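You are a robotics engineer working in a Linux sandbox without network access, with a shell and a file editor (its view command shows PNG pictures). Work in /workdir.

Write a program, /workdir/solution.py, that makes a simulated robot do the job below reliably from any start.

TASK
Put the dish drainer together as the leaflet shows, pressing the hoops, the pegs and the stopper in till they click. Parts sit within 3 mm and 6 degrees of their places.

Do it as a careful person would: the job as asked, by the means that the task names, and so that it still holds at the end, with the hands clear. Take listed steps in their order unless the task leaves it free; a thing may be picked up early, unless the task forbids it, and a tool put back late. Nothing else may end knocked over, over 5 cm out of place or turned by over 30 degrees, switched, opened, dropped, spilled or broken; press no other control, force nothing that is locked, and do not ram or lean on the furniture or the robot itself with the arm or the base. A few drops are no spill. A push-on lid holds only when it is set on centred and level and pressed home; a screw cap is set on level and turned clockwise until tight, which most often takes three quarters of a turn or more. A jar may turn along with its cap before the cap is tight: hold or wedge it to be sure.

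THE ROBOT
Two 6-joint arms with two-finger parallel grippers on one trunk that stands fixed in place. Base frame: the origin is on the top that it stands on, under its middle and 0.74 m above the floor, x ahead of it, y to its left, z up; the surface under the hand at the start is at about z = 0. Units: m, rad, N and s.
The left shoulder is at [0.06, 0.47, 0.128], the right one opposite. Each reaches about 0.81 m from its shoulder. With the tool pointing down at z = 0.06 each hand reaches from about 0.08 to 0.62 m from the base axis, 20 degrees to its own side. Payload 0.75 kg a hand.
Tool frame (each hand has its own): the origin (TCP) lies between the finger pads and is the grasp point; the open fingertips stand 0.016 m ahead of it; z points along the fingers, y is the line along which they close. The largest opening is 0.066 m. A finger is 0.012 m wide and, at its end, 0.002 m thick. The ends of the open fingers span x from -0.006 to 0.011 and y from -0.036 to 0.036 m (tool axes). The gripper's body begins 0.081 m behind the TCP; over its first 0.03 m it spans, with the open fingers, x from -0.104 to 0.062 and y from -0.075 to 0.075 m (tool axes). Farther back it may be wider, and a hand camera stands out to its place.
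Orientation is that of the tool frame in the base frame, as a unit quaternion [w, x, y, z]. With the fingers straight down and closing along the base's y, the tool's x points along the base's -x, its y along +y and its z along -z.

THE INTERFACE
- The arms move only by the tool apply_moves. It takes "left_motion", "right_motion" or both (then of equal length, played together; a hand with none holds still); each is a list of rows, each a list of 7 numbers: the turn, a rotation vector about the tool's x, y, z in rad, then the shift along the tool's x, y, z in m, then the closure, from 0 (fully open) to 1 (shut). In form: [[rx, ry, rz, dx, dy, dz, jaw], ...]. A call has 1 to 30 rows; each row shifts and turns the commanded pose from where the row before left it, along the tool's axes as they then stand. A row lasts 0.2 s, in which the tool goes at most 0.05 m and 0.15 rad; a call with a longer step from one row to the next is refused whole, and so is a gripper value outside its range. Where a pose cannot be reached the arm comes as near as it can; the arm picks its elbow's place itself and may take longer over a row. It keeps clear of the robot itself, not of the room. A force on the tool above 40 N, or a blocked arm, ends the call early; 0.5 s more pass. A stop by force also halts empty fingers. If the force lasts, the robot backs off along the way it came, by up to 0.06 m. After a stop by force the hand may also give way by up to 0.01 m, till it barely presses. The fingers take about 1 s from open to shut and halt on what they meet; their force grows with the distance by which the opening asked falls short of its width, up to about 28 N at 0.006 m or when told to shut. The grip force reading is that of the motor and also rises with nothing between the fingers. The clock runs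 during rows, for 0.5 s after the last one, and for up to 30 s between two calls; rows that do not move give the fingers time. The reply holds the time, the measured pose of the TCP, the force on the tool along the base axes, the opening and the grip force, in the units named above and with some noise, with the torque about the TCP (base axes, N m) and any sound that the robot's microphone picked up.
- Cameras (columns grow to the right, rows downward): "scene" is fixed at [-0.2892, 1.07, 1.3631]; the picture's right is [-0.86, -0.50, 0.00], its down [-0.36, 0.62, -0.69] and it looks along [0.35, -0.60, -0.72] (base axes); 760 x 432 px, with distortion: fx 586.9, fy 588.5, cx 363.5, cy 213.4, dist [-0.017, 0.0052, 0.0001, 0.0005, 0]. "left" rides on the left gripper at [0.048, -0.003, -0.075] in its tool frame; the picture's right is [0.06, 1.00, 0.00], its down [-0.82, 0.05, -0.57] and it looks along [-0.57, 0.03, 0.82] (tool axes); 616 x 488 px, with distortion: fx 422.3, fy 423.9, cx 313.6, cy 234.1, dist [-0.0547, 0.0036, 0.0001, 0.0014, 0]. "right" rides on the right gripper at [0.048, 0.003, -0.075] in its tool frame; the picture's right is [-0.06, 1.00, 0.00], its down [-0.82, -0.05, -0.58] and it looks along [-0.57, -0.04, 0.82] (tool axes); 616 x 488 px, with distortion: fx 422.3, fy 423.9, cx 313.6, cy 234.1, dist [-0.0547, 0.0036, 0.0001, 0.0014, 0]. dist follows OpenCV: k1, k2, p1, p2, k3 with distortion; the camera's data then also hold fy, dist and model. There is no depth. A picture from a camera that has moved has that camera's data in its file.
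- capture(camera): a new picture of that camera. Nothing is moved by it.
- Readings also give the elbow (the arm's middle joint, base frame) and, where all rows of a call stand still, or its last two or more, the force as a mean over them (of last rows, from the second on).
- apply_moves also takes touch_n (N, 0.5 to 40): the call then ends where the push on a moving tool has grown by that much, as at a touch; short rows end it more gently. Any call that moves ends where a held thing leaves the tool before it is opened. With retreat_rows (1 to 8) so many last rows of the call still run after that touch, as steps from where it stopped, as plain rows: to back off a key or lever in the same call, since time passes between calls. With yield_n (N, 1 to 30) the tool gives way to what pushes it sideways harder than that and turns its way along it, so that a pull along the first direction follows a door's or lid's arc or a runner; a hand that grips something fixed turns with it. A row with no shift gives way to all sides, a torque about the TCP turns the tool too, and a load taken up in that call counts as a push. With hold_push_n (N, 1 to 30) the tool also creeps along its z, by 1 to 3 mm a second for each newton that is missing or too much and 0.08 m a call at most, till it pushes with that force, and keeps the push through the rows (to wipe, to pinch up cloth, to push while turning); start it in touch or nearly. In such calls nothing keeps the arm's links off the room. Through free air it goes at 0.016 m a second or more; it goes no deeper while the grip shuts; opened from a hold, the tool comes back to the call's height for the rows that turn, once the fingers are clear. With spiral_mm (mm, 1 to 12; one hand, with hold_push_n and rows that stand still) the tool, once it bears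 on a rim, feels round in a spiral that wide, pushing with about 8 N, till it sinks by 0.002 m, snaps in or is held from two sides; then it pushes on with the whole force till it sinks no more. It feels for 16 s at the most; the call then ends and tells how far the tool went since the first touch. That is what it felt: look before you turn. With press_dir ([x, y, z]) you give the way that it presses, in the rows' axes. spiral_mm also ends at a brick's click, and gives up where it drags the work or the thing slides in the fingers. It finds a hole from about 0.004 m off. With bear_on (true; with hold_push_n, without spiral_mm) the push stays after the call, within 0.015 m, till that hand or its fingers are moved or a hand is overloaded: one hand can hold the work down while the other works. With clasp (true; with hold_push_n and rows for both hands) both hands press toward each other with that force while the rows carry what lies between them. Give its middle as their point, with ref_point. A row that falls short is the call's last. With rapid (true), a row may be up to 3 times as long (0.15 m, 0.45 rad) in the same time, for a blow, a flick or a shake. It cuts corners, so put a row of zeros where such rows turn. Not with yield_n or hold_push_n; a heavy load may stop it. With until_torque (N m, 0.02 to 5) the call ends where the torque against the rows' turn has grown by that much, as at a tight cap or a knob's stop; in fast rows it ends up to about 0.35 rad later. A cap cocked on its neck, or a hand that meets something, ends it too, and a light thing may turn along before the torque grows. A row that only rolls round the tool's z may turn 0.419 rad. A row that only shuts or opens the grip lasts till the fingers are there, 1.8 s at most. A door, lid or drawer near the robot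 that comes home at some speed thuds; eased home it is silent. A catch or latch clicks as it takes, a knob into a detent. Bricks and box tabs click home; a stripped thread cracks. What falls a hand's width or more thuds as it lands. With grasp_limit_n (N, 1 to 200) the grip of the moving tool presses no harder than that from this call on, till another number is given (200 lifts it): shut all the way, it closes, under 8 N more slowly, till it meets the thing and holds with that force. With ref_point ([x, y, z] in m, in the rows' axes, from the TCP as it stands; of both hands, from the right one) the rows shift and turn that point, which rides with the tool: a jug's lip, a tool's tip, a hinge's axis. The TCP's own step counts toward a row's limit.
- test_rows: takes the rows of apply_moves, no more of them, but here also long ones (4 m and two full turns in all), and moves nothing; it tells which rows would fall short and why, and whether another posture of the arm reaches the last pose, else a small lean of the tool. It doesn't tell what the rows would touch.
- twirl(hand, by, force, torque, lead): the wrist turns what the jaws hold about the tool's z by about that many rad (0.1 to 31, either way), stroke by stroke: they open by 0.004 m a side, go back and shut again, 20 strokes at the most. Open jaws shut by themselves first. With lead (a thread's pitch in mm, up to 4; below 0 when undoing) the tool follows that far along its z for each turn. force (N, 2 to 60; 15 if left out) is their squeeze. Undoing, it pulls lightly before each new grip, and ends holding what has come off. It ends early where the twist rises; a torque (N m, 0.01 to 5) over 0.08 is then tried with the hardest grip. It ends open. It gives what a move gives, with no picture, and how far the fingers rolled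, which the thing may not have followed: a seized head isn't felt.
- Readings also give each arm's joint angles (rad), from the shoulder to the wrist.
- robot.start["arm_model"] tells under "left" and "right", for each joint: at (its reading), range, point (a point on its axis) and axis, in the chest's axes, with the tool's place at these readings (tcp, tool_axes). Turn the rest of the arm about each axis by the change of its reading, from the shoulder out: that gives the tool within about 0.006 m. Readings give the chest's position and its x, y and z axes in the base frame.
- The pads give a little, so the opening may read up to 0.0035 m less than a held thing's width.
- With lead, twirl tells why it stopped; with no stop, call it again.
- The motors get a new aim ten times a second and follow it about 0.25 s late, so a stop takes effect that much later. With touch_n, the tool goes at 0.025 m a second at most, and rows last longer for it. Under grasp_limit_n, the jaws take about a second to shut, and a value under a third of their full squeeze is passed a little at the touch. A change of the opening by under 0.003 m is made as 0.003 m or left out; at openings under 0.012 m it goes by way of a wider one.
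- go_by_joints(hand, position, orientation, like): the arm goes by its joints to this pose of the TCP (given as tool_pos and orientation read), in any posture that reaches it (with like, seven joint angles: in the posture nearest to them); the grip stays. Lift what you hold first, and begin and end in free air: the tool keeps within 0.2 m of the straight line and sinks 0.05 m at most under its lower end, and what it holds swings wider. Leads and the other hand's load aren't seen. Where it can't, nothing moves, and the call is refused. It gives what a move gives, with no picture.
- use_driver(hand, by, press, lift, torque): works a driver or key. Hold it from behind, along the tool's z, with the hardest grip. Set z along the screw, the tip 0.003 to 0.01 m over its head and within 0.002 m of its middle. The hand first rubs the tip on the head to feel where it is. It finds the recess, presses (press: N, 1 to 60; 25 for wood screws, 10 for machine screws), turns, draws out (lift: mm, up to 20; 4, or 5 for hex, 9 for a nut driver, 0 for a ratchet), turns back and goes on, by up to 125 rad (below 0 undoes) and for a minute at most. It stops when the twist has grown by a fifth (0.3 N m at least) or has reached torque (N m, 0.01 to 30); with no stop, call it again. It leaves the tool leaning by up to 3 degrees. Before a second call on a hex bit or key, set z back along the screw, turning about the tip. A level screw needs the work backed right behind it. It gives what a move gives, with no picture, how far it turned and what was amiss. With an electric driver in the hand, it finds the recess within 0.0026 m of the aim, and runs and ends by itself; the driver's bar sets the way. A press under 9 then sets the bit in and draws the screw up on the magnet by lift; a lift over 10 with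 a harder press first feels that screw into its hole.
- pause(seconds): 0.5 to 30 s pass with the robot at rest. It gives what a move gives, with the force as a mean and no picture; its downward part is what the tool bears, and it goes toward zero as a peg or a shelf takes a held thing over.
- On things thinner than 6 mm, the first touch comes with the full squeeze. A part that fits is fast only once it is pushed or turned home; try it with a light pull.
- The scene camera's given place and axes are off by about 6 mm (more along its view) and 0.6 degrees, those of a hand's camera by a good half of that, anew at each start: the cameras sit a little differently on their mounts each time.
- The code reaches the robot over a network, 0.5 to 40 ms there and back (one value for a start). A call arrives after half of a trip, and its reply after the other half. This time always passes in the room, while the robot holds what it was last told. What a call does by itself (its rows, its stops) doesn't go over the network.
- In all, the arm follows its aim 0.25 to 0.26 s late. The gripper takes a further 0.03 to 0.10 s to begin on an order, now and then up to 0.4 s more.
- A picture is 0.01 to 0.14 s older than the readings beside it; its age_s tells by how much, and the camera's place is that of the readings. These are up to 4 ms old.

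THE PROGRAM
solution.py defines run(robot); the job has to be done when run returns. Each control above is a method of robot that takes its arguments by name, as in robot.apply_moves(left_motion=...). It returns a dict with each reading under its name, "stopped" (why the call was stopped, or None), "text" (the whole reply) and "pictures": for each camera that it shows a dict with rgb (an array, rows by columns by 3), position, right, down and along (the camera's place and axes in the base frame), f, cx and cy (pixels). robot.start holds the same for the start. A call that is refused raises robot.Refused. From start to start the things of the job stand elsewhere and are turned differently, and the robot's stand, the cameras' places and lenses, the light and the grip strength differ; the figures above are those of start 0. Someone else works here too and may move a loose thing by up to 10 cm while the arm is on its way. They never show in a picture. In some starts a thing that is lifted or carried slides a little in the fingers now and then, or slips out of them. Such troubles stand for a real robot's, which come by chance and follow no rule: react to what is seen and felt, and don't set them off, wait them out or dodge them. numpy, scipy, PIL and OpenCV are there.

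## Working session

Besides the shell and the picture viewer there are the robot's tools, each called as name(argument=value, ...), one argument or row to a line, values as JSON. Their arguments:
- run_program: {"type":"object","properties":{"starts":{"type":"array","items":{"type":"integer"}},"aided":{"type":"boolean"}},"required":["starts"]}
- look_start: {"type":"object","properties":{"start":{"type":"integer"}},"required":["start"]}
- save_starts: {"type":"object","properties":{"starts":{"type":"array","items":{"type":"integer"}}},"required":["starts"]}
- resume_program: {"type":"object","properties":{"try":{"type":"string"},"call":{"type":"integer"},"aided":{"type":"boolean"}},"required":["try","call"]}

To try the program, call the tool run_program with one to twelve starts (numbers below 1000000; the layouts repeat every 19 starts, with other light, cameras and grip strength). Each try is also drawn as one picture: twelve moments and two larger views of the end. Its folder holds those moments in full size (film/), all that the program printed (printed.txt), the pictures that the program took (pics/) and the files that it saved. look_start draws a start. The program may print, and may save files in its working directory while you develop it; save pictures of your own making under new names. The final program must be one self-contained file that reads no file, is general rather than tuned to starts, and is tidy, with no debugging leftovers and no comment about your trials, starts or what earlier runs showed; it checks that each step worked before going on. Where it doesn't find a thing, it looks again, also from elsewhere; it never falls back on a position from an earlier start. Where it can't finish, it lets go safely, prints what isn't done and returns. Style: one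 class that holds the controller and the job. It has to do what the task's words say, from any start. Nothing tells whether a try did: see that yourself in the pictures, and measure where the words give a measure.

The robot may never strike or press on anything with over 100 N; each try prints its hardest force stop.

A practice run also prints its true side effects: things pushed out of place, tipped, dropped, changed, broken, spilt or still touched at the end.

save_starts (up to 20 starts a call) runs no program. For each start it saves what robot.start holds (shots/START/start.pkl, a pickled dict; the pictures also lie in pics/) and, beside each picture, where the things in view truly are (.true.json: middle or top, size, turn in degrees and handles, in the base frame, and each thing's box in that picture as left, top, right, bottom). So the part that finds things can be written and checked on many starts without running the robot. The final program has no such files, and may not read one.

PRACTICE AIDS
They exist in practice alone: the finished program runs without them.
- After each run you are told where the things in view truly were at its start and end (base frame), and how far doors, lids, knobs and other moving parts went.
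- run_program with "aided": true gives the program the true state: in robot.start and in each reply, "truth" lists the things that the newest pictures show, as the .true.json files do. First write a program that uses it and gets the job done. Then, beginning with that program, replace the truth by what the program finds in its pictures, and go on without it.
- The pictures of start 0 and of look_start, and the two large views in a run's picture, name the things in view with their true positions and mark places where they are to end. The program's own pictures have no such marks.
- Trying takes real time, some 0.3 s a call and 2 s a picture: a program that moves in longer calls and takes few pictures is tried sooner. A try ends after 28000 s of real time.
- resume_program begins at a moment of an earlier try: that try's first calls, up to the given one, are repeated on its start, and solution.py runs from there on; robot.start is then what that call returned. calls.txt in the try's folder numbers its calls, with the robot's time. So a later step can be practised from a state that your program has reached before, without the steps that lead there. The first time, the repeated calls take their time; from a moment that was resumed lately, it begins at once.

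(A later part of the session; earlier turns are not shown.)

run_program(
  starts=[0,1,2,3,6,11],
  aided=true,
)

```text
start 0: the program did not end by itself; ended at 162 s after 55 calls; force stops 0; side effects: none; picture: runs/008_start0/film.png
truly, at the start (base frame, m): drainer base middle [0.387, 0.067, 0.018], turned -94.0 degrees; cutlery holder middle [0.324, -0.41, 0.054], turned 9.0 degrees; cutlery divider middle [0.343, -0.31, 0.066], turned -90.0 degrees; cutlery holder middle [0.445, -0.321, 0.057], turned 139.0 degrees; cutlery divider middle [0.273, -0.31, 0.066], turned -90.0 degrees; tall plate hoop middle [0.492, 0.39, 0.07], turned -8.0 degrees; tall plate hoop middle [0.448, 0.397, 0.07], turned -8.0 degrees; tall plate hoop middle [0.403, 0.403, 0.07], turned -8.0 degrees; low plate hoop middle [0.359, 0.409, 0.05], turned -8.0 degrees; low plate hoop middle [0.314, 0.415, 0.05], turned -8.0 degrees; low plate hoop middle [0.269, 0.422, 0.05], turned -8.0 degrees; low plate hoop middle [0.225, 0.428, 0.05], turned -8.0 degrees; glass peg middle [0.263, -0.187, 0.062], turned -90.0 degrees; glass peg middle [0.318, -0.187, 0.062], turned -90.0 degrees; glass peg middle [0.373, -0.187, 0.062], turned -90.0 degrees; glass peg middle [0.428, -0.187, 0.062], turned -90.0 degrees
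truly, at the end (base frame, m): drainer base middle [0.387, 0.067, 0.018], turned -94.0 degrees; cutlery holder middle [0.324, -0.41, 0.054], turned 9.0 degrees; cutlery divider middle [0.343, -0.31, 0.066], turned -90.0 degrees; cutlery holder middle [0.445, -0.321, 0.057], turned 139.0 degrees; tall plate hoop middle [0.492, 0.39, 0.07], turned -8.0 degrees; tall plate hoop middle [0.448, 0.397, 0.07], turned -8.0 degrees; tall plate hoop middle [0.403, 0.403, 0.07], turned -8.0 degrees; low plate hoop middle [0.359, 0.409, 0.05], turned -8.0 degrees; low plate hoop middle [0.314, 0.415, 0.05], turned -8.0 degrees; low plate hoop middle [0.269, 0.422, 0.05], turned -8.0 degrees; low plate hoop middle [0.225, 0.428, 0.05], turned -8.0 degrees; glass peg middle [0.263, -0.187, 0.062], turned -90.0 degrees; glass peg middle [0.373, -0.187, 0.062], turned -90.0 degrees; glass peg middle [0.428, -0.187, 0.062], turned -90.0 degrees; drain stopper middle [0.404, -0.225, 0.021], turned 73.0 degrees; cup board middle [0.373, -0.275, 0.016], turned -90.0 degrees
cal 21 left 9 off [-0.01 -0.01  0.68 -0.36  3.51  2.36] mount [ 1.37  1.2  -2.47] [-0.27 -0.04  0.03] root [ 0.   -0.    2.45] base [371.86  66.62] -93.86 rms 0.98 47s
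cal 42 right 9 off [ 0.01  0.13 -0.06  2.64 -0.77 -2.  ] mount [ 0.68 -0.03 -0.19] [-0.24 -0.25 -0.04] root [-1.74 -1.24  0.78] base [379.71  72.65] -92.99 rms 0.91 94s
42 894s leaflet 148 0.8757396449704142 [0.54 0.07 0.  ]
54 964s board rack 505 0.6281094527363185
54 965s found tall hoop [0.48 0.4  0.07] [-0. -0.  1.]
54 965s found tall hoop [0.44 0.4  0.07] [-0.  0.  1.]
54 965s found tall hoop [0.39 0.41 0.07] [-0. -0.  1.]
54 965s found low hoop [0.35 0.41 0.05] [-0.  0.  1.]
54 965s found low hoop [0.3  0.42 0.05] [-0.  0.  1.]
54 965s found low hoop [0.26 0.42 0.05] [-0.01  0.01  1.  ]
54 965s found low hoop [0.21 0.43 0.05] [-0.01  0.01  1.  ]

start 1: the simulator could not run this start; take another

start 2: the program did not end by itself; ended at 103 s after 44 calls; force stops 0; side effects: none; picture: runs/008_start2/film.png
truly, at the start (base frame, m): drainer base middle [0.282, 0.068, 0.018], turned 12.0 degrees; cutlery holder middle [0.492, -0.369, 0.054], turned -132.0 degrees; cutlery divider middle [0.293, -0.31, 0.066], turned -90.0 degrees; cutlery holder middle [0.332, -0.408, 0.053], turned -85.0 degrees; cutlery divider middle [0.223, -0.31, 0.066], turned -90.0 degrees; tall plate hoop middle [0.455, 0.369, 0.07], turned -4.0 degrees; tall plate hoop middle [0.41, 0.373, 0.07], turned -4.0 degrees; tall plate hoop middle [0.366, 0.376, 0.07], turned -4.0 degrees; low plate hoop middle [0.321, 0.379, 0.05], turned -4.0 degrees; low plate hoop middle [0.276, 0.383, 0.05], turned -4.0 degrees; low plate hoop middle [0.231, 0.386, 0.05], turned -4.0 degrees; low plate hoop middle [0.186, 0.389, 0.05], turned -4.0 degrees; glass peg middle [0.213, -0.187, 0.062], turned -90.0 degrees; glass peg middle [0.268, -0.187, 0.062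], turned -90.0 degrees; glass peg middle [0.323, -0.187, 0.062], turned -90.0 degrees; glass peg middle [0.378, -0.187, 0.062], turned -90.0 degrees
truly, at the end (base frame, m): drainer base middle [0.282, 0.068, 0.018], turned 12.0 degrees; cutlery holder middle [0.492, -0.369, 0.054], turned -132.0 degrees; cutlery holder middle [0.332, -0.408, 0.053], turned -85.0 degrees; cutlery divider middle [0.223, -0.31, 0.066], turned -90.0 degrees; tall plate hoop middle [0.455, 0.369, 0.07], turned -4.0 degrees; tall plate hoop middle [0.41, 0.373, 0.07], turned -4.0 degrees; tall plate hoop middle [0.366, 0.376, 0.07], turned -4.0 degrees; low plate hoop middle [0.321, 0.379, 0.05], turned -4.0 degrees; low plate hoop middle [0.276, 0.383, 0.05], turned -4.0 degrees; low plate hoop middle [0.231, 0.386, 0.05], turned -4.0 degrees; low plate hoop middle [0.186, 0.389, 0.05], turned -4.0 degrees; glass peg middle [0.213, -0.187, 0.062], turned -90.0 degrees; glass peg middle [0.268, -0.187, 0.062], turned -90.0 degrees; glass peg middle [0.323, -0.187, 0.062], turned -90.0 degrees; glass peg middle [0.378, -0.187, 0.062], turned -90.0 degrees; drain stopper middle [0.415, -0.177, 0.021], turned 123.0 degrees
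cal 23 left 9 off [-0.   -0.07  0.28 -2.26 -0.45  1.68] mount [ 0.08 -1.19  1.39] [-0.07 -0.12  0.04] root [ 0.   -0.    1.02] base [276.54  64.01] 11.14 rms 0.81 49s
cal 44 right 9 off [ 0.6   0.35 -0.05 -2.41 -1.98 -2.83] mount [ 0.26 -1.05  7.97] [-0.08 -0.27 -0.04] root [-3.16 -0.14  0.93] base [285.06  67.03] 11.9 rms 0.75 93s

start 3: the program ran to its end; ended at 1247 s after 546 calls; force stops 0; side effects: none; picture: runs/008_start3/film.png
truly, at the start (base frame, m): drainer base middle [0.34, 0.019, 0.018], turned -86.0 degrees; cutlery holder middle [0.272, -0.462, 0.053], turned -174.0 degrees; cutlery divider middle [0.293, -0.36, 0.066], turned -90.0 degrees; cutlery holder middle [0.377, -0.459, 0.054], turned -12.0 degrees; cutlery divider middle [0.223, -0.36, 0.066], turned -90.0 degrees; tall plate hoop middle [0.464, 0.351, 0.07], turned 6.0 degrees; tall plate hoop middle [0.42, 0.347, 0.07], turned 6.0 degrees; tall plate hoop middle [0.375, 0.342, 0.07], turned 6.0 degrees; low plate hoop middle [0.33, 0.337, 0.05], turned 6.0 degrees; low plate hoop middle [0.285, 0.333, 0.05], turned 6.0 degrees; low plate hoop middle [0.241, 0.328, 0.05], turned 6.0 degrees; low plate hoop middle [0.196, 0.323, 0.05], turned 6.0 degrees; glass peg middle [0.213, -0.237, 0.062], turned -90.0 degrees; glass peg middle [0.268, -0.237, 0.062], turned -90.0 degrees; glass peg middle [0.323, -0.237, 0.062], turned -90.0 degrees; glass peg middle [0.378, -0.237, 0.062], turned -90.0 degrees
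truly, at the end (base frame, m): drainer base middle [0.34, 0.019, 0.018], turned -86.0 degrees; cutlery holder middle [0.273, -0.12, 0.054], turned -86.0 degrees; cutlery divider middle [0.361, -0.114, 0.067], turned 94.0 degrees; cutlery holder middle [0.362, -0.114, 0.054], turned -86.0 degrees; cutlery divider middle [0.272, -0.12, 0.067], turned -86.0 degrees; tall plate hoop middle [0.464, 0.351, 0.07], turned 6.0 degrees; tall plate hoop middle [0.419, 0.347, 0.07], turned 6.0 degrees; tall plate hoop middle [0.284, 0.095, 0.081], turned 94.0 degrees; low plate hoop middle [0.33, 0.337, 0.05], turned 6.0 degrees; low plate hoop middle [0.287, 0.06, 0.061], turned 94.0 degrees; low plate hoop middle [0.289, 0.025, 0.061], turned 94.0 degrees; low plate hoop middle [0.196, 0.324, 0.05], turned 6.0 degrees; glass peg middle [0.268, -0.236, 0.062], turned -90.0 degrees; glass peg middle [0.323, -0.236, 0.062], turned -90.0 degrees; glass peg middle [0.428, -0.028, 0.073], turned -37.0 degrees; drain stopper middle [0.442, -0.109, 0.023], turned -167.0 degrees
trim 10 [1.56 0.66 0.43 1.83 0.67 0.45] [ 0.07 -0.04 -0.14]
516 2699s step [-1.24  0.   -2.27  0.    0.    0.  ]
517 2701s trim 9 [-1.77  0.04  0.11 -1.46  0.11 -0.  ] [-0.38 -0.06 -0.14]
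517 2701s step [1.56 0.   0.   0.   0.   3.84]
518 2703s trim 8 [-2.67 -1.32 -0.11 -2.5  -1.25 -0.24] [-0.45  0.02 -0.07]
518 2703s step [1.69 0.   3.77 0.   0.   2.63]
519 2705s trim 7 [-0.14  3.2   0.94 -0.14  3.22  0.89] [-0.15 -0.12  0.  ]
519 2705s step [ 1.97  0.   -4.18  0.    0.    0.  ]
520 2707s trim 6 [1.35 0.24 0.28 1.35 0.26 0.22] [-0.22 -0.04  0.01]
520 2707s step [-1.13  0.   -1.41  0.    0.    0.  ]
521 2709s trim 5 [1.78 0.02 0.28 1.78 0.04 0.22] [-0.22 -0.04  0.01]
521 2709s step [-1.66  0.   -1.46  0.    0.    0.  ]
522 2710s trim 4 [ 0.36 -2.14 -0.17  0.09 -2.11 -0.31] [-0.45  0.03  0.15]
522 2710s step [-1.42  0.    2.68  0.    0.   -3.59]
523 2712s trim 3 [ 0.6  -0.07  0.48  0.32 -0.04  0.37] [-0.37 -0.05  0.15]
524 2714s dip 5.958998872387683 0.4 [ 1.01 -0.19 94.46 -0.12  0.17 -0.17]
525 2715s dip 2.1102320618038157 0.2 [ 1.29 -0.08 90.61 -0.38 -0.22 -0.33]
526 2717s dip -1.9105978829223185 -0.4 [ 1.67 -0.08 86.59 -0.65 -0.78 -0.32]
527 2720s sink 2.4 [-0.52  1.05 80.54  0.2   0.16  0.16]
528 2724s sink 3.2 [-1.37  0.39 72.22  0.39  0.3  -0.32]
529 2728s sink 4.8 [-1.75  0.36 64.    0.31  0.55 -0.31]
530 2732s sink 2.5 [-0.54  0.58 55.72  0.12  0.25  0.18]
531 2737s sink 3.5 [-1.11  0.88 45.61  0.29  0.23 -0.3 ]
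532 2741s sink 4.3 [-1.36  0.99 39.91  0.21  0.16 -0.13]
533 2745s sink 3.1 [-0.18  0.78 30.34 -0.14  0.02 -0.12]
534 2748s sink 3.8 [-0.87  0.52 24.21 -0.04  0.25 -0.12]
535 2751s sink 3.2 [-1.08  0.47 16.   -0.04  0.26 -0.11]
536 2754s sink 3.0 [-0.76  0.33  7.88  0.04  0.33 -0.11]
537 2756s sink 3.5 [-1.07  0.18  1.   -0.13  0.18 -0.1 ]
538 2759s press 2.397483460273192 [-2.7 -4.5  3. ] [ 0.    0.1   0.21  0.   -0.31 -0.  ] 6.8999999999999995 [-1.07  0.18  0.9  -0.13  0.18 -0.1 ]
539 2761s press 2.397127511742083 [-3.7 -7.4  7.4] [-0.09  0.53 -0.4   0.   -0.13 -0.09] 6.8999999999999995 [-1.16  0.29  0.89 -0.13  0.18 -0.1 ]
540 2764s press 2.297017741066309 [-0.9 -2.9 12.5] [-0.09  0.63 -0.19  0.   -0.43 -0.09] 6.8999999999999995 [-1.16  0.29  0.79 -0.13  0.18 -0.1 ]
544 2772s anchor 33 0.66 [-0.22 -0.26  0.13 -0.05  0.03  0.05]
544 2772s refit holder 47 0.92 [ 0.05 -0.    0.26 -0.06 -0.05 -0.01]
544 2772s refit divider 23 1.0 [ 0.39 -0.09  0.27 -0.17 -0.06 -0.27]
544 2772s check True [ 0.39 -0.09  0.27 -0.17 -0.06 -0.27]
DONE divider 544

start 6: the program did not end by itself; ended at 206 s after 70 calls; force stops 0; side effects: none; picture: runs/008_start6/film.png
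truly, at the start (base frame, m): drainer base middle [0.255, 0.068, 0.018], turned 83.0 degrees; cutlery holder middle [0.452, -0.297, 0.057], turned 112.0 degrees; cutlery divider middle [0.3, -0.353, 0.066], turned -81.0 degrees; cutlery holder middle [0.358, -0.327, 0.057], turned 110.0 degrees; cutlery divider middle [0.231, -0.364, 0.066], turned -81.0 degrees; tall plate hoop middle [0.466, 0.402, 0.07], turned 5.0 degrees; tall plate hoop middle [0.421, 0.398, 0.07], turned 5.0 degrees; tall plate hoop middle [0.377, 0.393, 0.07], turned 5.0 degrees; low plate hoop middle [0.332, 0.389, 0.05], turned 5.0 degrees; low plate hoop middle [0.287, 0.385, 0.05], turned 5.0 degrees; low plate hoop middle [0.242, 0.381, 0.05], turned 5.0 degrees; low plate hoop middle [0.197, 0.376, 0.05], turned 5.0 degrees; glass peg middle [0.203, -0.244, 0.062], turned -81.0 degrees; glass peg middle [0.257, -0.235, 0.062], turned -81.0 degrees; glass peg middle [0.311, -0.227, 0.062], turned -81.0 degrees; glass peg middle [0.366, -0.219, 0.062], turned -81.0 degrees
truly, at the end (base frame, m): drainer base middle [0.255, 0.068, 0.018], turned 83.0 degrees; cutlery holder middle [0.452, -0.297, 0.057], turned 112.0 degrees; cutlery divider middle [0.3, -0.353, 0.066], turned -81.0 degrees; cutlery holder middle [0.358, -0.327, 0.057], turned 110.0 degrees; cutlery divider middle [0.231, -0.364, 0.066], turned -81.0 degrees; tall plate hoop middle [0.466, 0.402, 0.07], turned 5.0 degrees; tall plate hoop middle [0.421, 0.398, 0.07], turned 5.0 degrees; tall plate hoop middle [0.377, 0.393, 0.07], turned 5.0 degrees; low plate hoop middle [0.332, 0.389, 0.05], turned 5.0 degrees; low plate hoop middle [0.287, 0.385, 0.05], turned 5.0 degrees; low plate hoop middle [0.242, 0.381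, 0.05], turned 5.0 degrees; low plate hoop middle [0.197, 0.376, 0.05], turned 5.0 degrees; glass peg middle [0.203, -0.244, 0.062], turned -81.0 degrees; glass peg middle [0.257, -0.235, 0.062], turned -81.0 degrees; glass peg middle [0.311, -0.227, 0.062], turned -81.0 degrees; glass peg middle [0.366, -0.219, 0.062], turned -81.0 degrees
cal 21 left 9 off [-0.    0.1   0.38 -3.41 -2.33  1.76] mount [-0.19 -0.64 -2.28] [-0.2  -0.09  0.04] root [-0.    0.    2.09] base [253.71  60.93] 82.05 rms 0.69 47s
cal 41 right 9 off [-0.45 -0.5   0.55  0.09  0.18  3.06] mount [ 3.89  2.25 -3.68] [-0.08 -0.31  0.03] root [ 0.1  -2.36  0.56] base [257.17  65.02] 82.55 rms 0.60 89s
41 889s leaflet 99 0.9252336448598131 [0.5  0.05 0.  ]
55 972s board rack 538 0.6234067207415991
55 973s found low hoop [0.2  0.37 0.05] [-0.01 -0.    1.  ]
55 973s found low hoop [0.25 0.38 0.05] [-0.01 -0.    1.  ]
55 973s found low hoop [0.29 0.38 0.05] [0. 0. 1.]
55 973s found low hoop [0.34 0.39 0.05] [ 0. -0.  1.]
55 973s found tall hoop [0.38 0.39 0.07] [-0.01  0.    1.  ]
55 973s found tall hoop [0.43 0.39 0.07] [-0.01 -0.    1.  ]
55 973s found tall hoop [0.47 0.4  0.07] [-0.    0.01  1.  ]
69 1029s board tray 368 0.7201565557729941
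69 1029s found peg [ 0.2  -0.25  0.06] [-0. -0.  1.]
69 1029s found peg [ 0.26 -0.24  0.06] [-0. -0.  1.]
69 1029s found peg [ 0.31 -0.23  0.06] [-0. -0.  1.]
69 1029s found peg [ 0.37 -0.22  0.06] [ 0. -0.  1.]
69 1029s found divider [ 0.23 -0.37  0.07] [-0.  0.  1.]
69 1029s found divider [ 0.3  -0.36  0.07] [-0.  0.  1.]

start 11: the program did not end by itself; ended at 110 s after 44 calls; force stops 0; side effects: none; picture: runs/008_start11/film.png
truly, at the start (base frame, m): drainer base middle [0.382, 0.07, 0.018], turned -95.0 degrees; cutlery holder middle [0.429, -0.26, 0.057], turned -122.0 degrees; cutlery divider middle [0.343, -0.31, 0.066], turned -90.0 degrees; cutlery divider middle [0.273, -0.31, 0.066], turned -90.0 degrees; tall plate hoop middle [0.512, 0.375, 0.07], turned -1.0 degrees; tall plate hoop middle [0.467, 0.376, 0.07], turned -1.0 degrees; tall plate hoop middle [0.422, 0.377, 0.07], turned -1.0 degrees; low plate hoop middle [0.377, 0.378, 0.05], turned -1.0 degrees; low plate hoop middle [0.332, 0.379, 0.05], turned -1.0 degrees; low plate hoop middle [0.287, 0.38, 0.05], turned -1.0 degrees; low plate hoop middle [0.242, 0.38, 0.05], turned -1.0 degrees; glass peg middle [0.263, -0.187, 0.062], turned -90.0 degrees; glass peg middle [0.318, -0.187, 0.062], turned -90.0 degrees; glass peg middle [0.373, -0.187, 0.062], turned -90.0 degrees; glass peg middle [0.428, -0.187, 0.062], turned -90.0 degrees; drain stopper middle [0.314, -0.327, 0.021], turned 18.0 degrees
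truly, at the end (base frame, m): drainer base middle [0.382, 0.07, 0.018], turned -95.0 degrees; cutlery holder middle [0.429, -0.26, 0.057], turned -122.0 degrees; cutlery divider middle [0.343, -0.31, 0.066], turned -90.0 degrees; cutlery holder middle [0.508, -0.409, 0.054], turned 22.0 degrees; cutlery divider middle [0.273, -0.31, 0.066], turned -90.0 degrees; tall plate hoop middle [0.512, 0.375, 0.07], turned -1.0 degrees; tall plate hoop middle [0.467, 0.376, 0.07], turned -1.0 degrees; tall plate hoop middle [0.422, 0.377, 0.07], turned -1.0 degrees; low plate hoop middle [0.377, 0.378, 0.05], turned -1.0 degrees; low plate hoop middle [0.332, 0.379, 0.05], turned -1.0 degrees; low plate hoop middle [0.287, 0.38, 0.05], turned -1.0 degrees; low plate hoop middle [0.242, 0.38, 0.05], turned -1.0 degrees; glass peg middle [0.263, -0.187, 0.062], turned -90.0 degrees; glass peg middle [0.318, -0.187, 0.062], turned -90.0 degrees; glass peg middle [0.373, -0.187, 0.062], turned -90.0 degrees; glass peg middle [0.428, -0.187, 0.062], turned -90.0 degrees
cal 22 left 9 off [ 0.    0.05 -0.19 -0.87 -0.91  0.91] mount [ 2.4  -0.16 -1.98] [ 0.03 -0.09  0.02] root [-0.    0.   -1.43] base [384.14  67.73] -95.81 rms 0.65 46s
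cal 44 right 9 off [ 0.1   0.51 -0.3  -1.28 -0.13  0.62] mount [ 2.43 -0.96 -5.65] [ 0.54 -0.29  0.02] root [-0.65  0.35  0.73] base [386.07  68.38] -95.63 rms 0.67 883s
```

```bash
cd /workdir; free -m; dmesg 2>/dev/null | tail -3; cat /sys/fs/cgroup/memory.events 2>/dev/null; ls runs/008_start3/pics | head -5; grep -v "found\|step \|anchor\|trim" runs/008_start3/printed.txt | sed -E 's/([0-9]\.[0-9]{2})[0-9]+/\1/g; s/ [0-9]+s / /; s/  +/ /g' | cut -c1-150 | sed -n 8,135p
```

```text
               total        used        free      shared  buff/cache   available
Mem:            3984         327        3593          13         282        3657
Swap:              0           0           0
000_left.json
000_left.png
000_right.json
000_right.png
000_scene.json
69 loose stopper 145 0.98
photo [ 0.93 0.34 1.42 0.68 0.78 -0.99] 0.47
400 0.00
400 0.80
===== stopper
96 pick stopper right 2.82 w28 at [ 9.41 0. -12.7 ] tilt 120
99 refit stopper 35 0.88 [-0.75 0.21 0.45 0.76 -0.01 0.69]
103 at grip [-0.51 0.16 0.65 -0.09 -0.02 0.12]
104 shut 0.02 0.02 33.2 [-1.02 0.07 0.05 0.03 -0. 0.11]
105 pass left 2.19 w14 at [ 3.89 0. 15.01] tilt 45
111 refit stopper 67 0.78 [ 0.22 0.76 -0.53 1.17 -1.59 -1.13]
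114 refit stopper 34 0.83 [ 0.07 1.03 0.68 -0.53 0.31 -0.53]
118 at grip [ 0.08 -0.74 0.34 -0.1 -0.08 0.16]
119 shut 0.01 0.01 33.0 [ 0.57 -1.15 -0.15 -0.01 0.1 0.15]
131 refit stopper 60 0.65 [-0.17 -1.55 -1.38 0.07 0.54 0. ]
131 search 61 0.67 [-0.17 -1.59 -1.35 0.18 0.49 0. ]
134 dip 4.86 2.4 [-0.46 -0.5 11.36 0.08 0.07 -0.17]
135 dip 0.38 2.8 [-0.9 -0.59 6.88 0.1 0.43 -0.16]
136 dip -0.07 2.9 [-0.61 -0.63 6.42 -0.02 0.26 -0.29]
137 sink 3.1 [ 0.02 -0.01 2.12 0.14 -0.15 0.02]
138 press 2.61 [ 1.7 -1. 4.3] [-0.33 2.54 -1.57 -0.33 -0.99 0.37] 12.39 [ 0.32 -0.02 1.12 0.14 -0.15 0.02]
139 press 2.25 [ 3.7 -1.3 13.6] [ 1.27 -0.02 8.31 -13.53 -10.81 7.76] 12.39 [ 0.38 0.35 0.75 -0.07 -0.57 0.32]
 # 140 ['heard: snap']
140 press 1.62 [-2.4 0.1 9.2] [ 0.97 3.11 2.09 -7.75 -4.5 3.17] 12.39 [ 0.2 0.15 0.13 -0.11 -0.32 0.2 ]
141 press 1.50 [ 0.3 1.1 13.8] [ 0.31 3.15 1.56 -3.58 -5. -1.22] 12.39 [ 0.16 0.25 0.01 -0.07 -0.22 0.3 ]
145 refit stopper 31 0.94 [ 0.5 0.55 0.19 1.44 0.04 -0. ]
145 check True [ 0.5 0.55 0.19 1.44 0.04 -0. ]
DONE stopper 145
===== peg
145 pick peg right 0.09 w13 at [-1.45 0. 40.39] tilt 15
149 refit peg 48 0.96 [ 0.27 0.16 -0.75 -0.02 0.34 -0. ]
155 at grip [ 0.33 0.17 -1.1 0.12 0.1 -0.35]
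156 shut 0.01 0.01 33.2 [ 0.34 0.67 -1.21 0.07 0.11 0.11]
165 refit peg 87 0.71 [-0.62 0.12 1.56 -0.03 -0.49 0. ]
178 dip 4.96 3.0 [-1.09 1.11 15.46 -0.54 -0.14 0.25]
179 dip 1.96 3.5 [-1.48 1.33 12.46 -0.54 -0.14 0.25]
180 dip -4.30 -1.6 [ 0.03 0.16 6.2 -1.06 -0.72 0.21]
181 sink 2.3 [-0.65 0.93 2.84 0.27 0.24 -0.26]
182 press 4.02 [-7.5 -8.5 3.1] [-0.36 -3.61 7.87 0.99 -7.02 1.05] 11.5 [-0.63 0.8 2.52 0.33 0.41 -0.36]
183 press 3.96 [-7. -8.8 4.6] [ 0.23 2.55 -3.65 -1.19 3.7 0.59] 11.5 [-0.4 0.94 2.47 0.21 0.09 -0.27]
184 press 3.71 [ 0.3 1.3 11.6] [-0.59 2.6 -1.99 1.02 -3.35 0.91] 11.5 [-1.56 1.86 2.22 0.33 0.41 -0.36]
185 press 3.49 [ 5.6 7.5 20.6] [ 0.25 1.07 2.04 -0.95 -9.5 2.14] 11.5 [-1.99 2.32 1.99 0.54 0.49 -0.37]
 # 186 ['heard: snap']
186 press 2.17 [ 5.4 7. 22. ] [ 0.43 3.12 1.21 2.62 -0.5 -6.63] 11.5 [-0.8 -0.04 0.67 0.09 0.13 0.11]
190 refit peg 43 0.88 [-0.1 -0.44 0.49 -0.38 -0.11 -0. ]
190 check True [-0.1 -0.44 0.49 -0.38 -0.11 -0. ]
DONE peg 190
===== peg
190 pick peg left 1.07 w13 at [-1.06 0. -8.94] tilt 45
195 refit peg 34 0.71 [-0.21 0.48 0.04 -0.05 0.12 -0. ]
199 at grip [-0.08 0.29 -0.98 0.01 0.46 0.22]
200 shut 0.01 0.01 33.1 [ 0.27 0.49 -1.05 0.12 0.04 0.22]
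211 refit peg 49 0.64 [ 0.52 -0.06 0.12 1.14 0.12 0. ]
211 search 43 0.54 [ 2.56 2.75 1.08 -3.83 3.26 0.08]
214 dip 3.89 2.5 [-0.06 0.11 14.39 -0.3 0.53 -0.15]
215 dip 0.19 2.4 [-0.45 -0.04 10.7 -0.46 0.76 -0.14]
216 dip -2.28 2.0 [-0.45 -0.41 8.22 -0.64 0.87 -0.21]
217 sink 9.8 [-0.11 0.21 1.69 0.05 0.57 -0.2 ]
218 press 3.18 [-0.9 -0.3 10.2] [0. 0. 0. 0. 0. 0.] 11.5 [-0.11 0.21 1.69 0.05 0.57 -0.2 ]
219 press 3.26 [-1.9 1.9 8. ] [-0.63 0.06 1.1 3.26 -0.14 -1.33] 11.5 [-0.2 0.42 1.77 0.19 0.65 -0.28]
220 press 3.25 [-2.5 1.4 11. ] [-0.71 1.57 -1.37 2.14 2.93 -1.28] 11.5 [-0.23 0.41 1.76 0.17 0.72 -0.14]
221 press 3.14 [-4.9 2.9 16.1] [-1.6 1.6 0.11 4.74 2.23 -2.37] 11.5 [-0.22 0.37 1.64 0.26 0.78 -0.26]
 # 222 ['heard: snap']
222 press 2.32 [-3.9 3.7 17.8] [-1.84 4.63 -1.31 5.16 4.41 -0.55] 11.5 [-0.52 0.32 0.83 0.2 1.03 -0.28]
223 press 2.34 [-4.2 1.7 20.7] [-1.26 4.87 -2.88 2.51 5.21 0.21] 11.5 [-0.44 0.25 0.84 0.11 0.97 -0.17]
227 refit peg 16 0.47 [-0.07 0.21 0.59 0.15 -0.11 -0. ]
227 check False [0. 0. 0. 0. 0. 0.]
234 refit peg 110 0.68 [-0.03 0.12 0.69 0.4 0.05 -0. ]
234 check True [-0.03 0.12 0.69 0.4 0.05 -0. ]
DONE peg 234
===== low hoop
234 pick low hoop left 0.11 w12 at [ 0. -1.5 37. ] tilt 0
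238 refit low hoop 12 0.92 [ 0.27 -0.65 0.61 -0.15 0.18 0.4 ]
242 at grip [ 0.45 0.61 0.46 0.03 0.12 -0.14]
243 shut 0.01 0.01 32.7 [ 0.55 0.52 0.26 0.03 0.12 -0.13]
252 refit low hoop 191 0.89 [-0.25 0.77 -0.55 0.3 -0.44 -0.31]
257 dip 2.97 2.3 [ 0.59 0.86 13.48 -0.09 -0.1 -0.12]
258 dip -0.86 3.4 [-0.48 0.55 9.63 -0.19 0.26 -0.1 ]
259 sink 10.7 [ 1.03 -0.27 1.76 0.14 -0.09 -0.02]
260 sink 9.9 [ 1.35 -0.01 1.78 0.25 -0.32 -0. ]
261 press 3.28 [ 2.9 -6.2 11. ] [ 0.1 -0.3 0.49 0. -0.19 0.09] 11.0 [ 1.25 -0. 1.78 0.25 -0.32 -0. ]
262 press 3.28 [ 0.2 -0.7 11. ] [ 0.18 0.13 -0.21 0.03 0.03 2.17] 11.0 [ 1.36 0.1 1.78 0.25 -0.32 -0.12]
263 press 2.90 [ 1.8 -4.5 14.7] [-0.02 1.08 -0.44 -0.94 -2.44 2.13] 11.0 [ 2.11 0.07 1.41 0.24 -0.44 -0.11]
 # 264 ['heard: snap']
264 press 1.87 [ 3.5 -6.1 17.5] [ 1.14 1.52 2.36 -0.79 -1.18 -0.79] 11.0 [ 0.61 -0.02 0.37 0.14 -0.2 0.12]
265 press 1.07 [ 4.8 -7.7 20. ] [ 1.25 1.2 5.65 -0.76 -4.15 -0.82] 11.0 [ 0.31 -0.09 -0.43 0.14 -0.2 0.13]
269 refit low hoop 69 0.95 [-0.08 0.04 0.54 0.06 -0.27 0.04]
269 check True [-0.08 0.04 0.54 0.06 -0.27 0.04]
DONE low hoop 269
===== low hoop
269 pick low hoop left 0.32 w12 at [ 0. -1.5 37. ] tilt 0
273 refit low hoop 17 0.85 [ 0.29 -0.19 0.24 -0.04 -0.18 0.13]
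279 at grip [-0.53 0.58 -0.2 0.27 -0.04 -0.16]
280 shut 0.01 0.01 32.6 [-0.83 0.68 0.21 0.19 -0.13 -0.49]
290 refit low hoop 206 0.91 [ 0.22 0. 0.26 0.56 -0.41 -0.32]
296 dip 4.14 -1.4 [ 0.31 -0.33 14.64 -0.09 0.52 -0.03]
297 dip 1.03 0.5 [-0.05 -0.11 11.54 -0.3 0.76 -0.03]
298 dip -3.77 -2.1 [-0.93 -0.33 6.73 -0.62 1.23 -0.02]
299 sink 3.0 [ 0.59 0.2 1.79 -0.09 0.18 0.1 ]
300 press 3.37 [-4.7 10.6 2.7] [-0.26 -0.76 1. 1.8 -1.13 -0.58] 11.0 [0.5 0.56 1.87 0.02 0.17 0.1 ]
301 press 3.25 [-3.1 5.4 7.5] [-0.37 3.99 -6.72 1.78 6.31 -0.44] 11.0 [ 0.5 0.49 1.76 -0.08 0.41 0.08]
302 press 3.29 [-0.1 -0.1 12.3] [ 0.43 3.47 -5.97 -0. 2.47 0.54] 11.0 [ 1.33 0.77 1.8 -0.09 0.18 0.09]
303 press 2.93 [-1.4 2.9 16.3] [ 0.61 3.91 -5.5 -1.81 -2. 0.89] 11.0 [ 2.45 0.82 1.44 -0.1 -0.05 0.1 ]
 # 304 ['heard: snap']
304 press 1.47 [-2.4 5.1 17.5] [ 0.42 4.74 -1.95 0.05 1.66 0.39] 11.0 [ 0.21 0.26 -0.03 -0.19 0.41 0.1 ]
305 press -0.02 [-1.1 2.9 19.7] [ 0.78 5.31 2.16 0.09 -3.03 0.53] 11.0 [ 0.02 0.38 -1.53 -0.19 0.41 0.11]
309 refit low hoop 73 1.0 [-0.27 0.1 0.68 -0.19 -0.07 0.06]
309 check True [-0.27 0.1 0.68 -0.19 -0.07 0.06]
DONE low hoop 309
===== tall hoop
309 pick tall hoop left 0.1 w12 at [ 0. 1.5 57. ] tilt 0
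313 refit tall hoop 17 0.85 [ 0.08 -0.01 0.03 0. 0.24 0.05]
317 at grip [ 0.58 -0.55 0.32 -0.01 -0.15 0.29]
318 shut 0.01 0.01 32.7 [ 0.3 -0.35 -0.07 -0.09 -0.08 0.3 ]
328 refit tall hoop 214 0.8 [-0.02 -0.13 0.2 0.29 0.06 0.07]
334 dip 3.56 -2.1 [ 0.01 0.77 14.06 -0.75 1.05 -0.06]
335 dip -0.97 -3.6 [-0.16 0.19 9.53 -0.85 1.52 -0.04]
336 sink 3.8 [-0.08 -0.09 1.82 -0.1 0.12 -0. ]
337 sink 2.3 [ 0.08 -0.06 1.85 0. -0.11 0.13]
338 press 3.44 [-0.2 1.3 5.5] [ 0.31 -0.19 -0.05 0.01 0.23 0.32] 11.0 [-0.01 0.05 1.95 0. -0.11 0.12]
339 press 3.47 [ 0. 0. 10.2] [ 0.73 -0.61 0.51 -0.98 -1.67 0.88] 11.0 [ 0.43 0.14 1.97 -0. -0.23 0.13]
340 press 3.45 [ 0.4 0.5 11.4] [ 0.13 0.82 -1.57 0.08 0.71 2.16] 11.0 [ 0.29 0.14 1.95 0.01 -0.11 0.01]
341 press 3.35 [-2. 4.6 14. ] [ 0.24 0.6 -0.9 0.09 0.25 2.24] 11.0 [ 0.19 0.15 1.85 0.01 -0.11 0.01]
342 press 3.35 [-1.5 1.1 17.9] [ 0.45 0.81 -1.21 0.07 0.4 0.46] 11.0 [ 0.19 0.25 1.85 0. -0.11 0.12]
343 press 3.36 [-0.8 0.4 20.1] [ 0.2 -0.56 0.82 0.83 -2.97 -0.05] 11.0 [ 0.54 0.57 1.86 0.11 -0.23 0.13]
344 press 1.18 [ 0.3 -0.4 21.5] [ 0.79 6.06 -1.71 3.16 0.81 2.08] 11.0 [-0.75 0.99 -0.31 0.02 0.23 0.01]
348 refit tall hoop 70 0.81 [ 0.14 -0.03 1.31 -0.19 0.47 0.13]
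348 check True [ 0.14 -0.03 1.31 -0.19 0.47 0.13]
```

View /workdir/runs/008_start3/film.png

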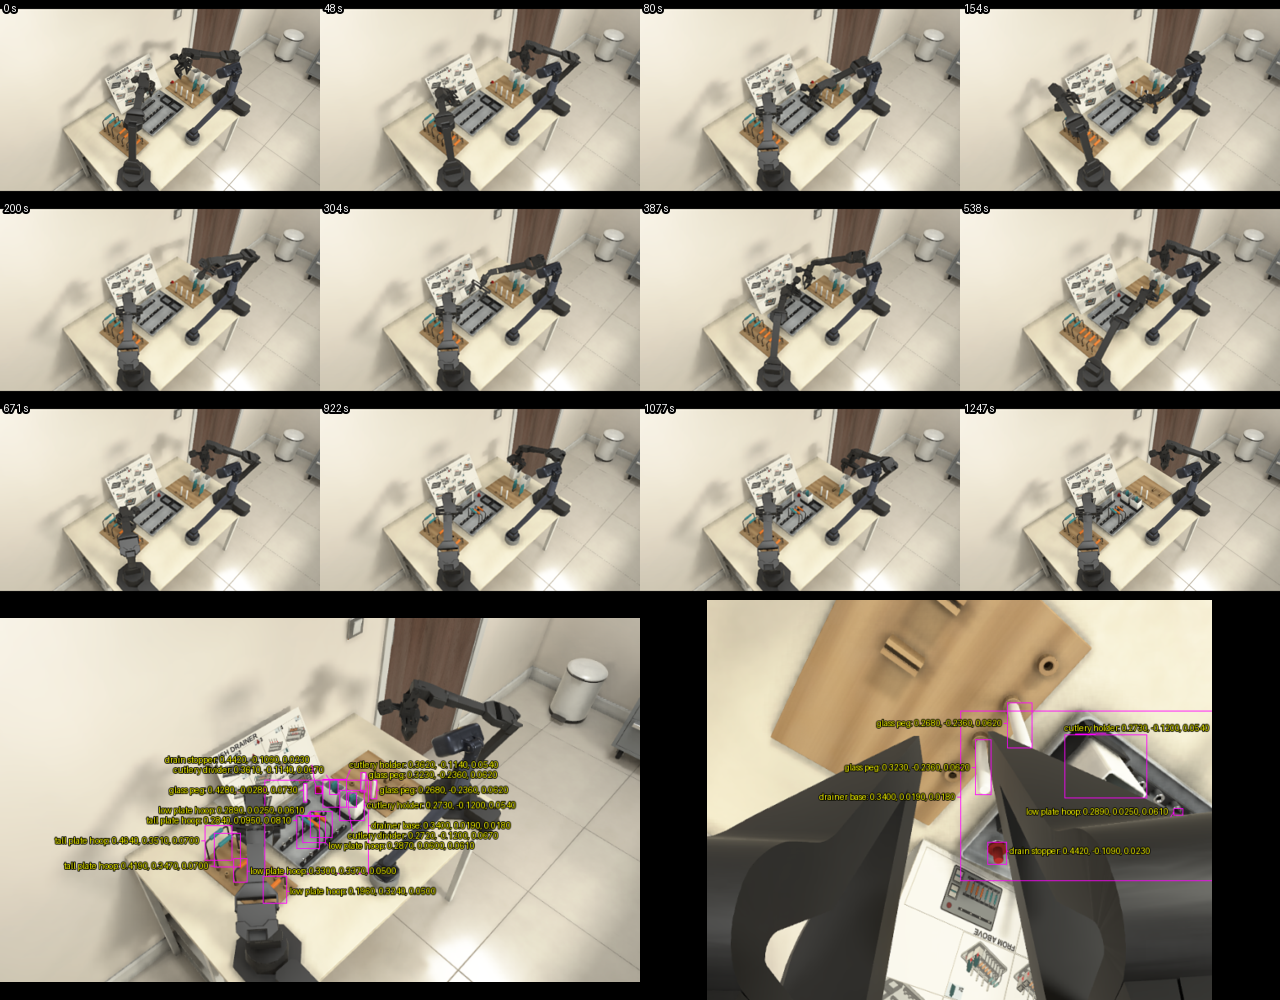

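```bash
cd /workdir && cat > show.sh <<'E'
#!/bin/bash
# show.sh run pattern-to-drop
grep -v "${2:-found\|step \|anchor\|trim\|sink}" runs/$1/printed.txt | sed -E 's/([0-9]\.[0-9]{2})[0-9]+/\1/g; s/^([0-9]+) [0-9]+s /\1 /; s/  +/ /g' | cut -c1-${3:-150}
E
chmod +x show.sh; ./show.sh 008_start3 | sed -n '/^348 check/,$p' | cut -c1-130; grep -c trim runs/008_start3/printed.txt; grep " trim " runs/008_start3/printed.txt | awk '{n=$4; if (prev!="" && n>=prev) printf "%d ", prev; prev=n} END{print prev}'
```

```text
348 check True [ 0.14 -0.03 1.31 -0.19 0.47 0.13]
348 fingertips left 0.0 [0.29 0.09 0.14]
352 press 9.40 [-1.4 2.4 1.4] [-0.35 7.34 -2.02 -0.24 1.86 1.57] 0.0 
353 press 8.36 [-5. 8. -0.2] [-0.39 9.82 -2.23 0.15 4.04 1.49] 0.0 
354 press 8.38 [-1.7 2.9 5.4] [-0.55 9.63 -2. 0.81 1.26 1.17] 0.0 
355 press 8.10 [-1.5 0.9 8. ] [-0.22 9.66 -1.12 -0.22 -1.37 1.51] 0.0 
356 press 8.10 [-1.8 3.1 11.4] [ 0.2 9.23 -0.48 -0.2 -1.61 1.92] 0.0 
357 press 8.10 [-0.8 0.8 16.7] [ 0.4 9.4 -0.74 -0.19 -1.54 2.12] 0.0 
358 press 8.01 [-1.4 1.1 18.8] [ 0.01 10.03 -1.38 -2.04 -0.28 -4.02] 0.0 
359 press 8.01 [-0.7 0.8 21.4] [ 0.21 10.21 -1.64 -2.03 -0.21 -3.82] 0.0 
 # 360 ['heard: snap']
360 press 7.17 [-2.1 2.9 24.2] [ 0.04 10.89 0.18 -1.66 1.77 -4.05] 0.0 
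361 press 7.16 [-2.9 2.2 25.3] [-1.53 9.36 2.53 1.8 -1.16 -2.12] 0.0 
364 refit tall hoop 70 0.82 [-0.09 -0.06 0.22 -0.08 -0. 0.25]
364 check True [-0.09 -0.06 0.22 -0.08 -0. 0.25]
DONE tall hoop 364
===== holder
364 pick holder right 0.02 w54 at [ 0. -1.5 28. ] tilt 0
369 refit holder 46 0.77 [ 0.17 0.86 0.28 0.65 -0.32 0.02]
373 at grip [ 1. 0.2 0.8 -0.29 -0.2 -0.02]
374 shut 0.05 0.05 32.8 [ 1.41 0.65 0.6 0.13 -0.35 0.21]
385 refit holder 106 0.67 [-1.08 -1.2 0.34 -0.06 -0.14 0.23]
391 dip 6.67 0.0 [-0.44 0.52 34.18 0.01 0.33 0.2 ]
392 dip 3.43 -0.4 [ 0.09 0.1 30.94 -0.23 -0.01 0.2 ]
393 dip 1.27 0.6 [ 0.32 -0.33 28.78 -0.47 -0.11 0.2 ]
394 dip -0.00 3.5 [ 0.31 -0.39 27.49 -0.58 -0.1 0.2 ]
399 press 1.53 [-1.6 -1.7 2.3] [-0.46 4.55 -2.92 0.21 1.2 -0.53] 52.9 [ 0.6 -1.32 0.04 -0.35 -0.12 -0.01]
400 press 0.63 [ 0.7 1.7 10.6] [ 0.25 6.3 -2.63 0.2 -0.85 0.19] 52.9 [ 0.2 -1.39 -0.86 -0.35 -0.12 -0.01]
404 refit holder 49 0.86 [-1.02 -0.29 -0.38 -0.2 0.02 -0.25]
404 check True [-1.02 -0.29 -0.38 -0.2 0.02 -0.25]
DONE holder 404
===== divider
404 pick divider right 0.23 w8 at [-1.5 0. 52. ] tilt 0
408 refit divider 28 0.78 [-0.22 0.81 0.23 0.39 -0. -0.35]
413 at grip [ 0.32 -0.84 -1.1 -0.09 0.33 0.31]
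414 shut 0.00 0.00 32.7 [ 0.52 -0.54 -1.41 -0.01 0.24 0.23]
424 refit holder 133 0.81 [ 0.51 -0.24 -0.23 -0.15 0.09 0. ]
424 refit divider 146 0.78 [-0.37 -0.21 0.6 0.22 -0.67 0.31]
428 dip 5.37 -4.2 [-1.32 0.86 93.89 -0.31 -0.1 0.2 ]
429 dip 2.50 -2.5 [-1.14 0.75 91.02 -0.48 -0.25 0.2 ]
430 dip 0.35 -1.9 [-1.01 0.4 88.86 -0.74 -0.48 0.2 ]
431 dip -3.89 -2.2 [-1.67 0.41 84.62 -0.99 -0.72 0.04]
443 press 2.60 [0.2 0.9 3.7] [-0.05 1.04 -1.32 0. 0.27 -0.05] 6.89 [-0.73 0.31 1.11 0.1 0.13 -0.06]
444 press 2.60 [1.5 1.6 9.6] [-0.05 1.04 -1.32 0. 0.27 -0.05] 6.89 [-0.73 0.31 1.11 0.1 0.13 -0.06]
448 refit holder 31 0.62 [-0.46 0.19 0.1 0.04 -0.18 -0.12]
448 refit divider 32 0.97 [ 0.38 -0.23 0.94 -0.1 -0.2 0.49]
448 check True [ 0.38 -0.23 0.94 -0.1 -0.2 0.49]
DONE divider 448
===== holder
448 pick holder right 0.1 w54 at [ 0. -1.5 28. ] tilt 0
452 refit holder 54 0.9 [0.03 0.69 0.18 0.87 0.07 0.28]
456 at grip [-0.16 0.01 0.2 0.14 -0.08 0.17]
457 shut 0.05 0.05 32.9 [-0.26 0.01 0. 0.14 -0.08 0.17]
467 refit holder 77 0.76 [-0.16 -0.04 0.11 0.08 -0.16 -0.11]
477 dip 7.35 -0.3 [-0.99 0.58 34.86 0.17 -0.14 0.2 ]
478 dip 1.46 -1.3 [-0.79 0.37 28.96 -0.31 -0.81 0.09]
479 dip 0.67 1.2 [-0.22 0.74 28.18 -0.32 -0.93 -0.03]
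480 dip -3.80 -0.6 [ 1.12 -0.58 23.69 -0.69 -1.6 0.09]
484 press 1.15 [-0.6 -1.8 2.2] [ 0.07 4.11 -1.43 0.7 0.07 -0.23] 52.9 [ 0.52 -0.37 -0.34 -0.19 -0.24 -0.12]
485 press 0.67 [-4.1 -5.4 1.9] [-0.24 6.41 -3.07 1.4 2.18 -0.83] 52.9 [ 0.66 -0.54 -0.82 -0.31 -0.35 -0.12]
486 press 0.67 [-1. -1.1 5.3] [-0.24 6.41 -3.07 1.4 2.18 -0.83] 52.9 [ 0.66 -0.54 -0.82 -0.31 -0.35 -0.12]
487 press 0.67 [-2.2 -3.2 10.4] [-0.24 6.41 -3.07 1.4 2.18 -0.83] 52.9 [ 0.66 -0.54 -0.82 -0.31 -0.35 -0.12]
491 refit holder 41 0.68 [-0.27 0.31 -0.5 -0.11 -0.43 0.21]
491 check True [-0.27 0.31 -0.5 -0.11 -0.43 0.21]
DONE holder 491
===== divider
491 pick divider right 0.26 w8 at [ 1.5 0. 52. ] tilt 0
495 refit divider 28 0.78 [ 0.03 0.85 0.25 0.28 -0.08 -0.4 ]
502 at grip [ 0.33 -0.2 -0.32 -0.23 0.35 -0.22]
503 shut 0.00 0.00 32.8 [ 0.03 -0.91 -0.3 -0.47 0.44 -0.22]
513 refit holder 116 0.77 [ 0.59 -0.8 -0.02 0.15 0.03 0. ]
513 refit divider 155 0.86 [-0.34 -0.11 0.69 -0.55 0.12 -0.07]
524 dip 5.95 0.4 [ 1.01 -0.19 94.46 -0.12 0.17 -0.17]
525 dip 2.11 0.2 [ 1.29 -0.08 90.61 -0.38 -0.22 -0.33]
526 dip -1.91 -0.4 [ 1.67 -0.08 86.59 -0.65 -0.78 -0.32]
538 press 2.39 [-2.7 -4.5 3. ] [ 0. 0.1 0.21 0. -0.31 -0. ] 6.89 [-1.07 0.18 0.9 -0.13 0.18 -0.1 ]
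539 press 2.39 [-3.7 -7.4 7.4] [-0.09 0.53 -0.4 0. -0.13 -0.09] 6.89 [-1.16 0.29 0.89 -0.13 0.18 -0.1 ]
540 press 2.29 [-0.9 -2.9 12.5] [-0.09 0.63 -0.19 0. -0.43 -0.09] 6.89 [-1.16 0.29 0.79 -0.13 0.18 -0.1 ]
544 refit holder 47 0.92 [ 0.05 -0. 0.26 -0.06 -0.05 -0.01]
544 refit divider 23 1.0 [ 0.39 -0.09 0.27 -0.17 -0.06 -0.27]
544 check True [ 0.39 -0.09 0.27 -0.17 -0.06 -0.27]
DONE divider 544
77
4 4 2 1 4 4 2 4 8 4 3 4 4 1 3
```

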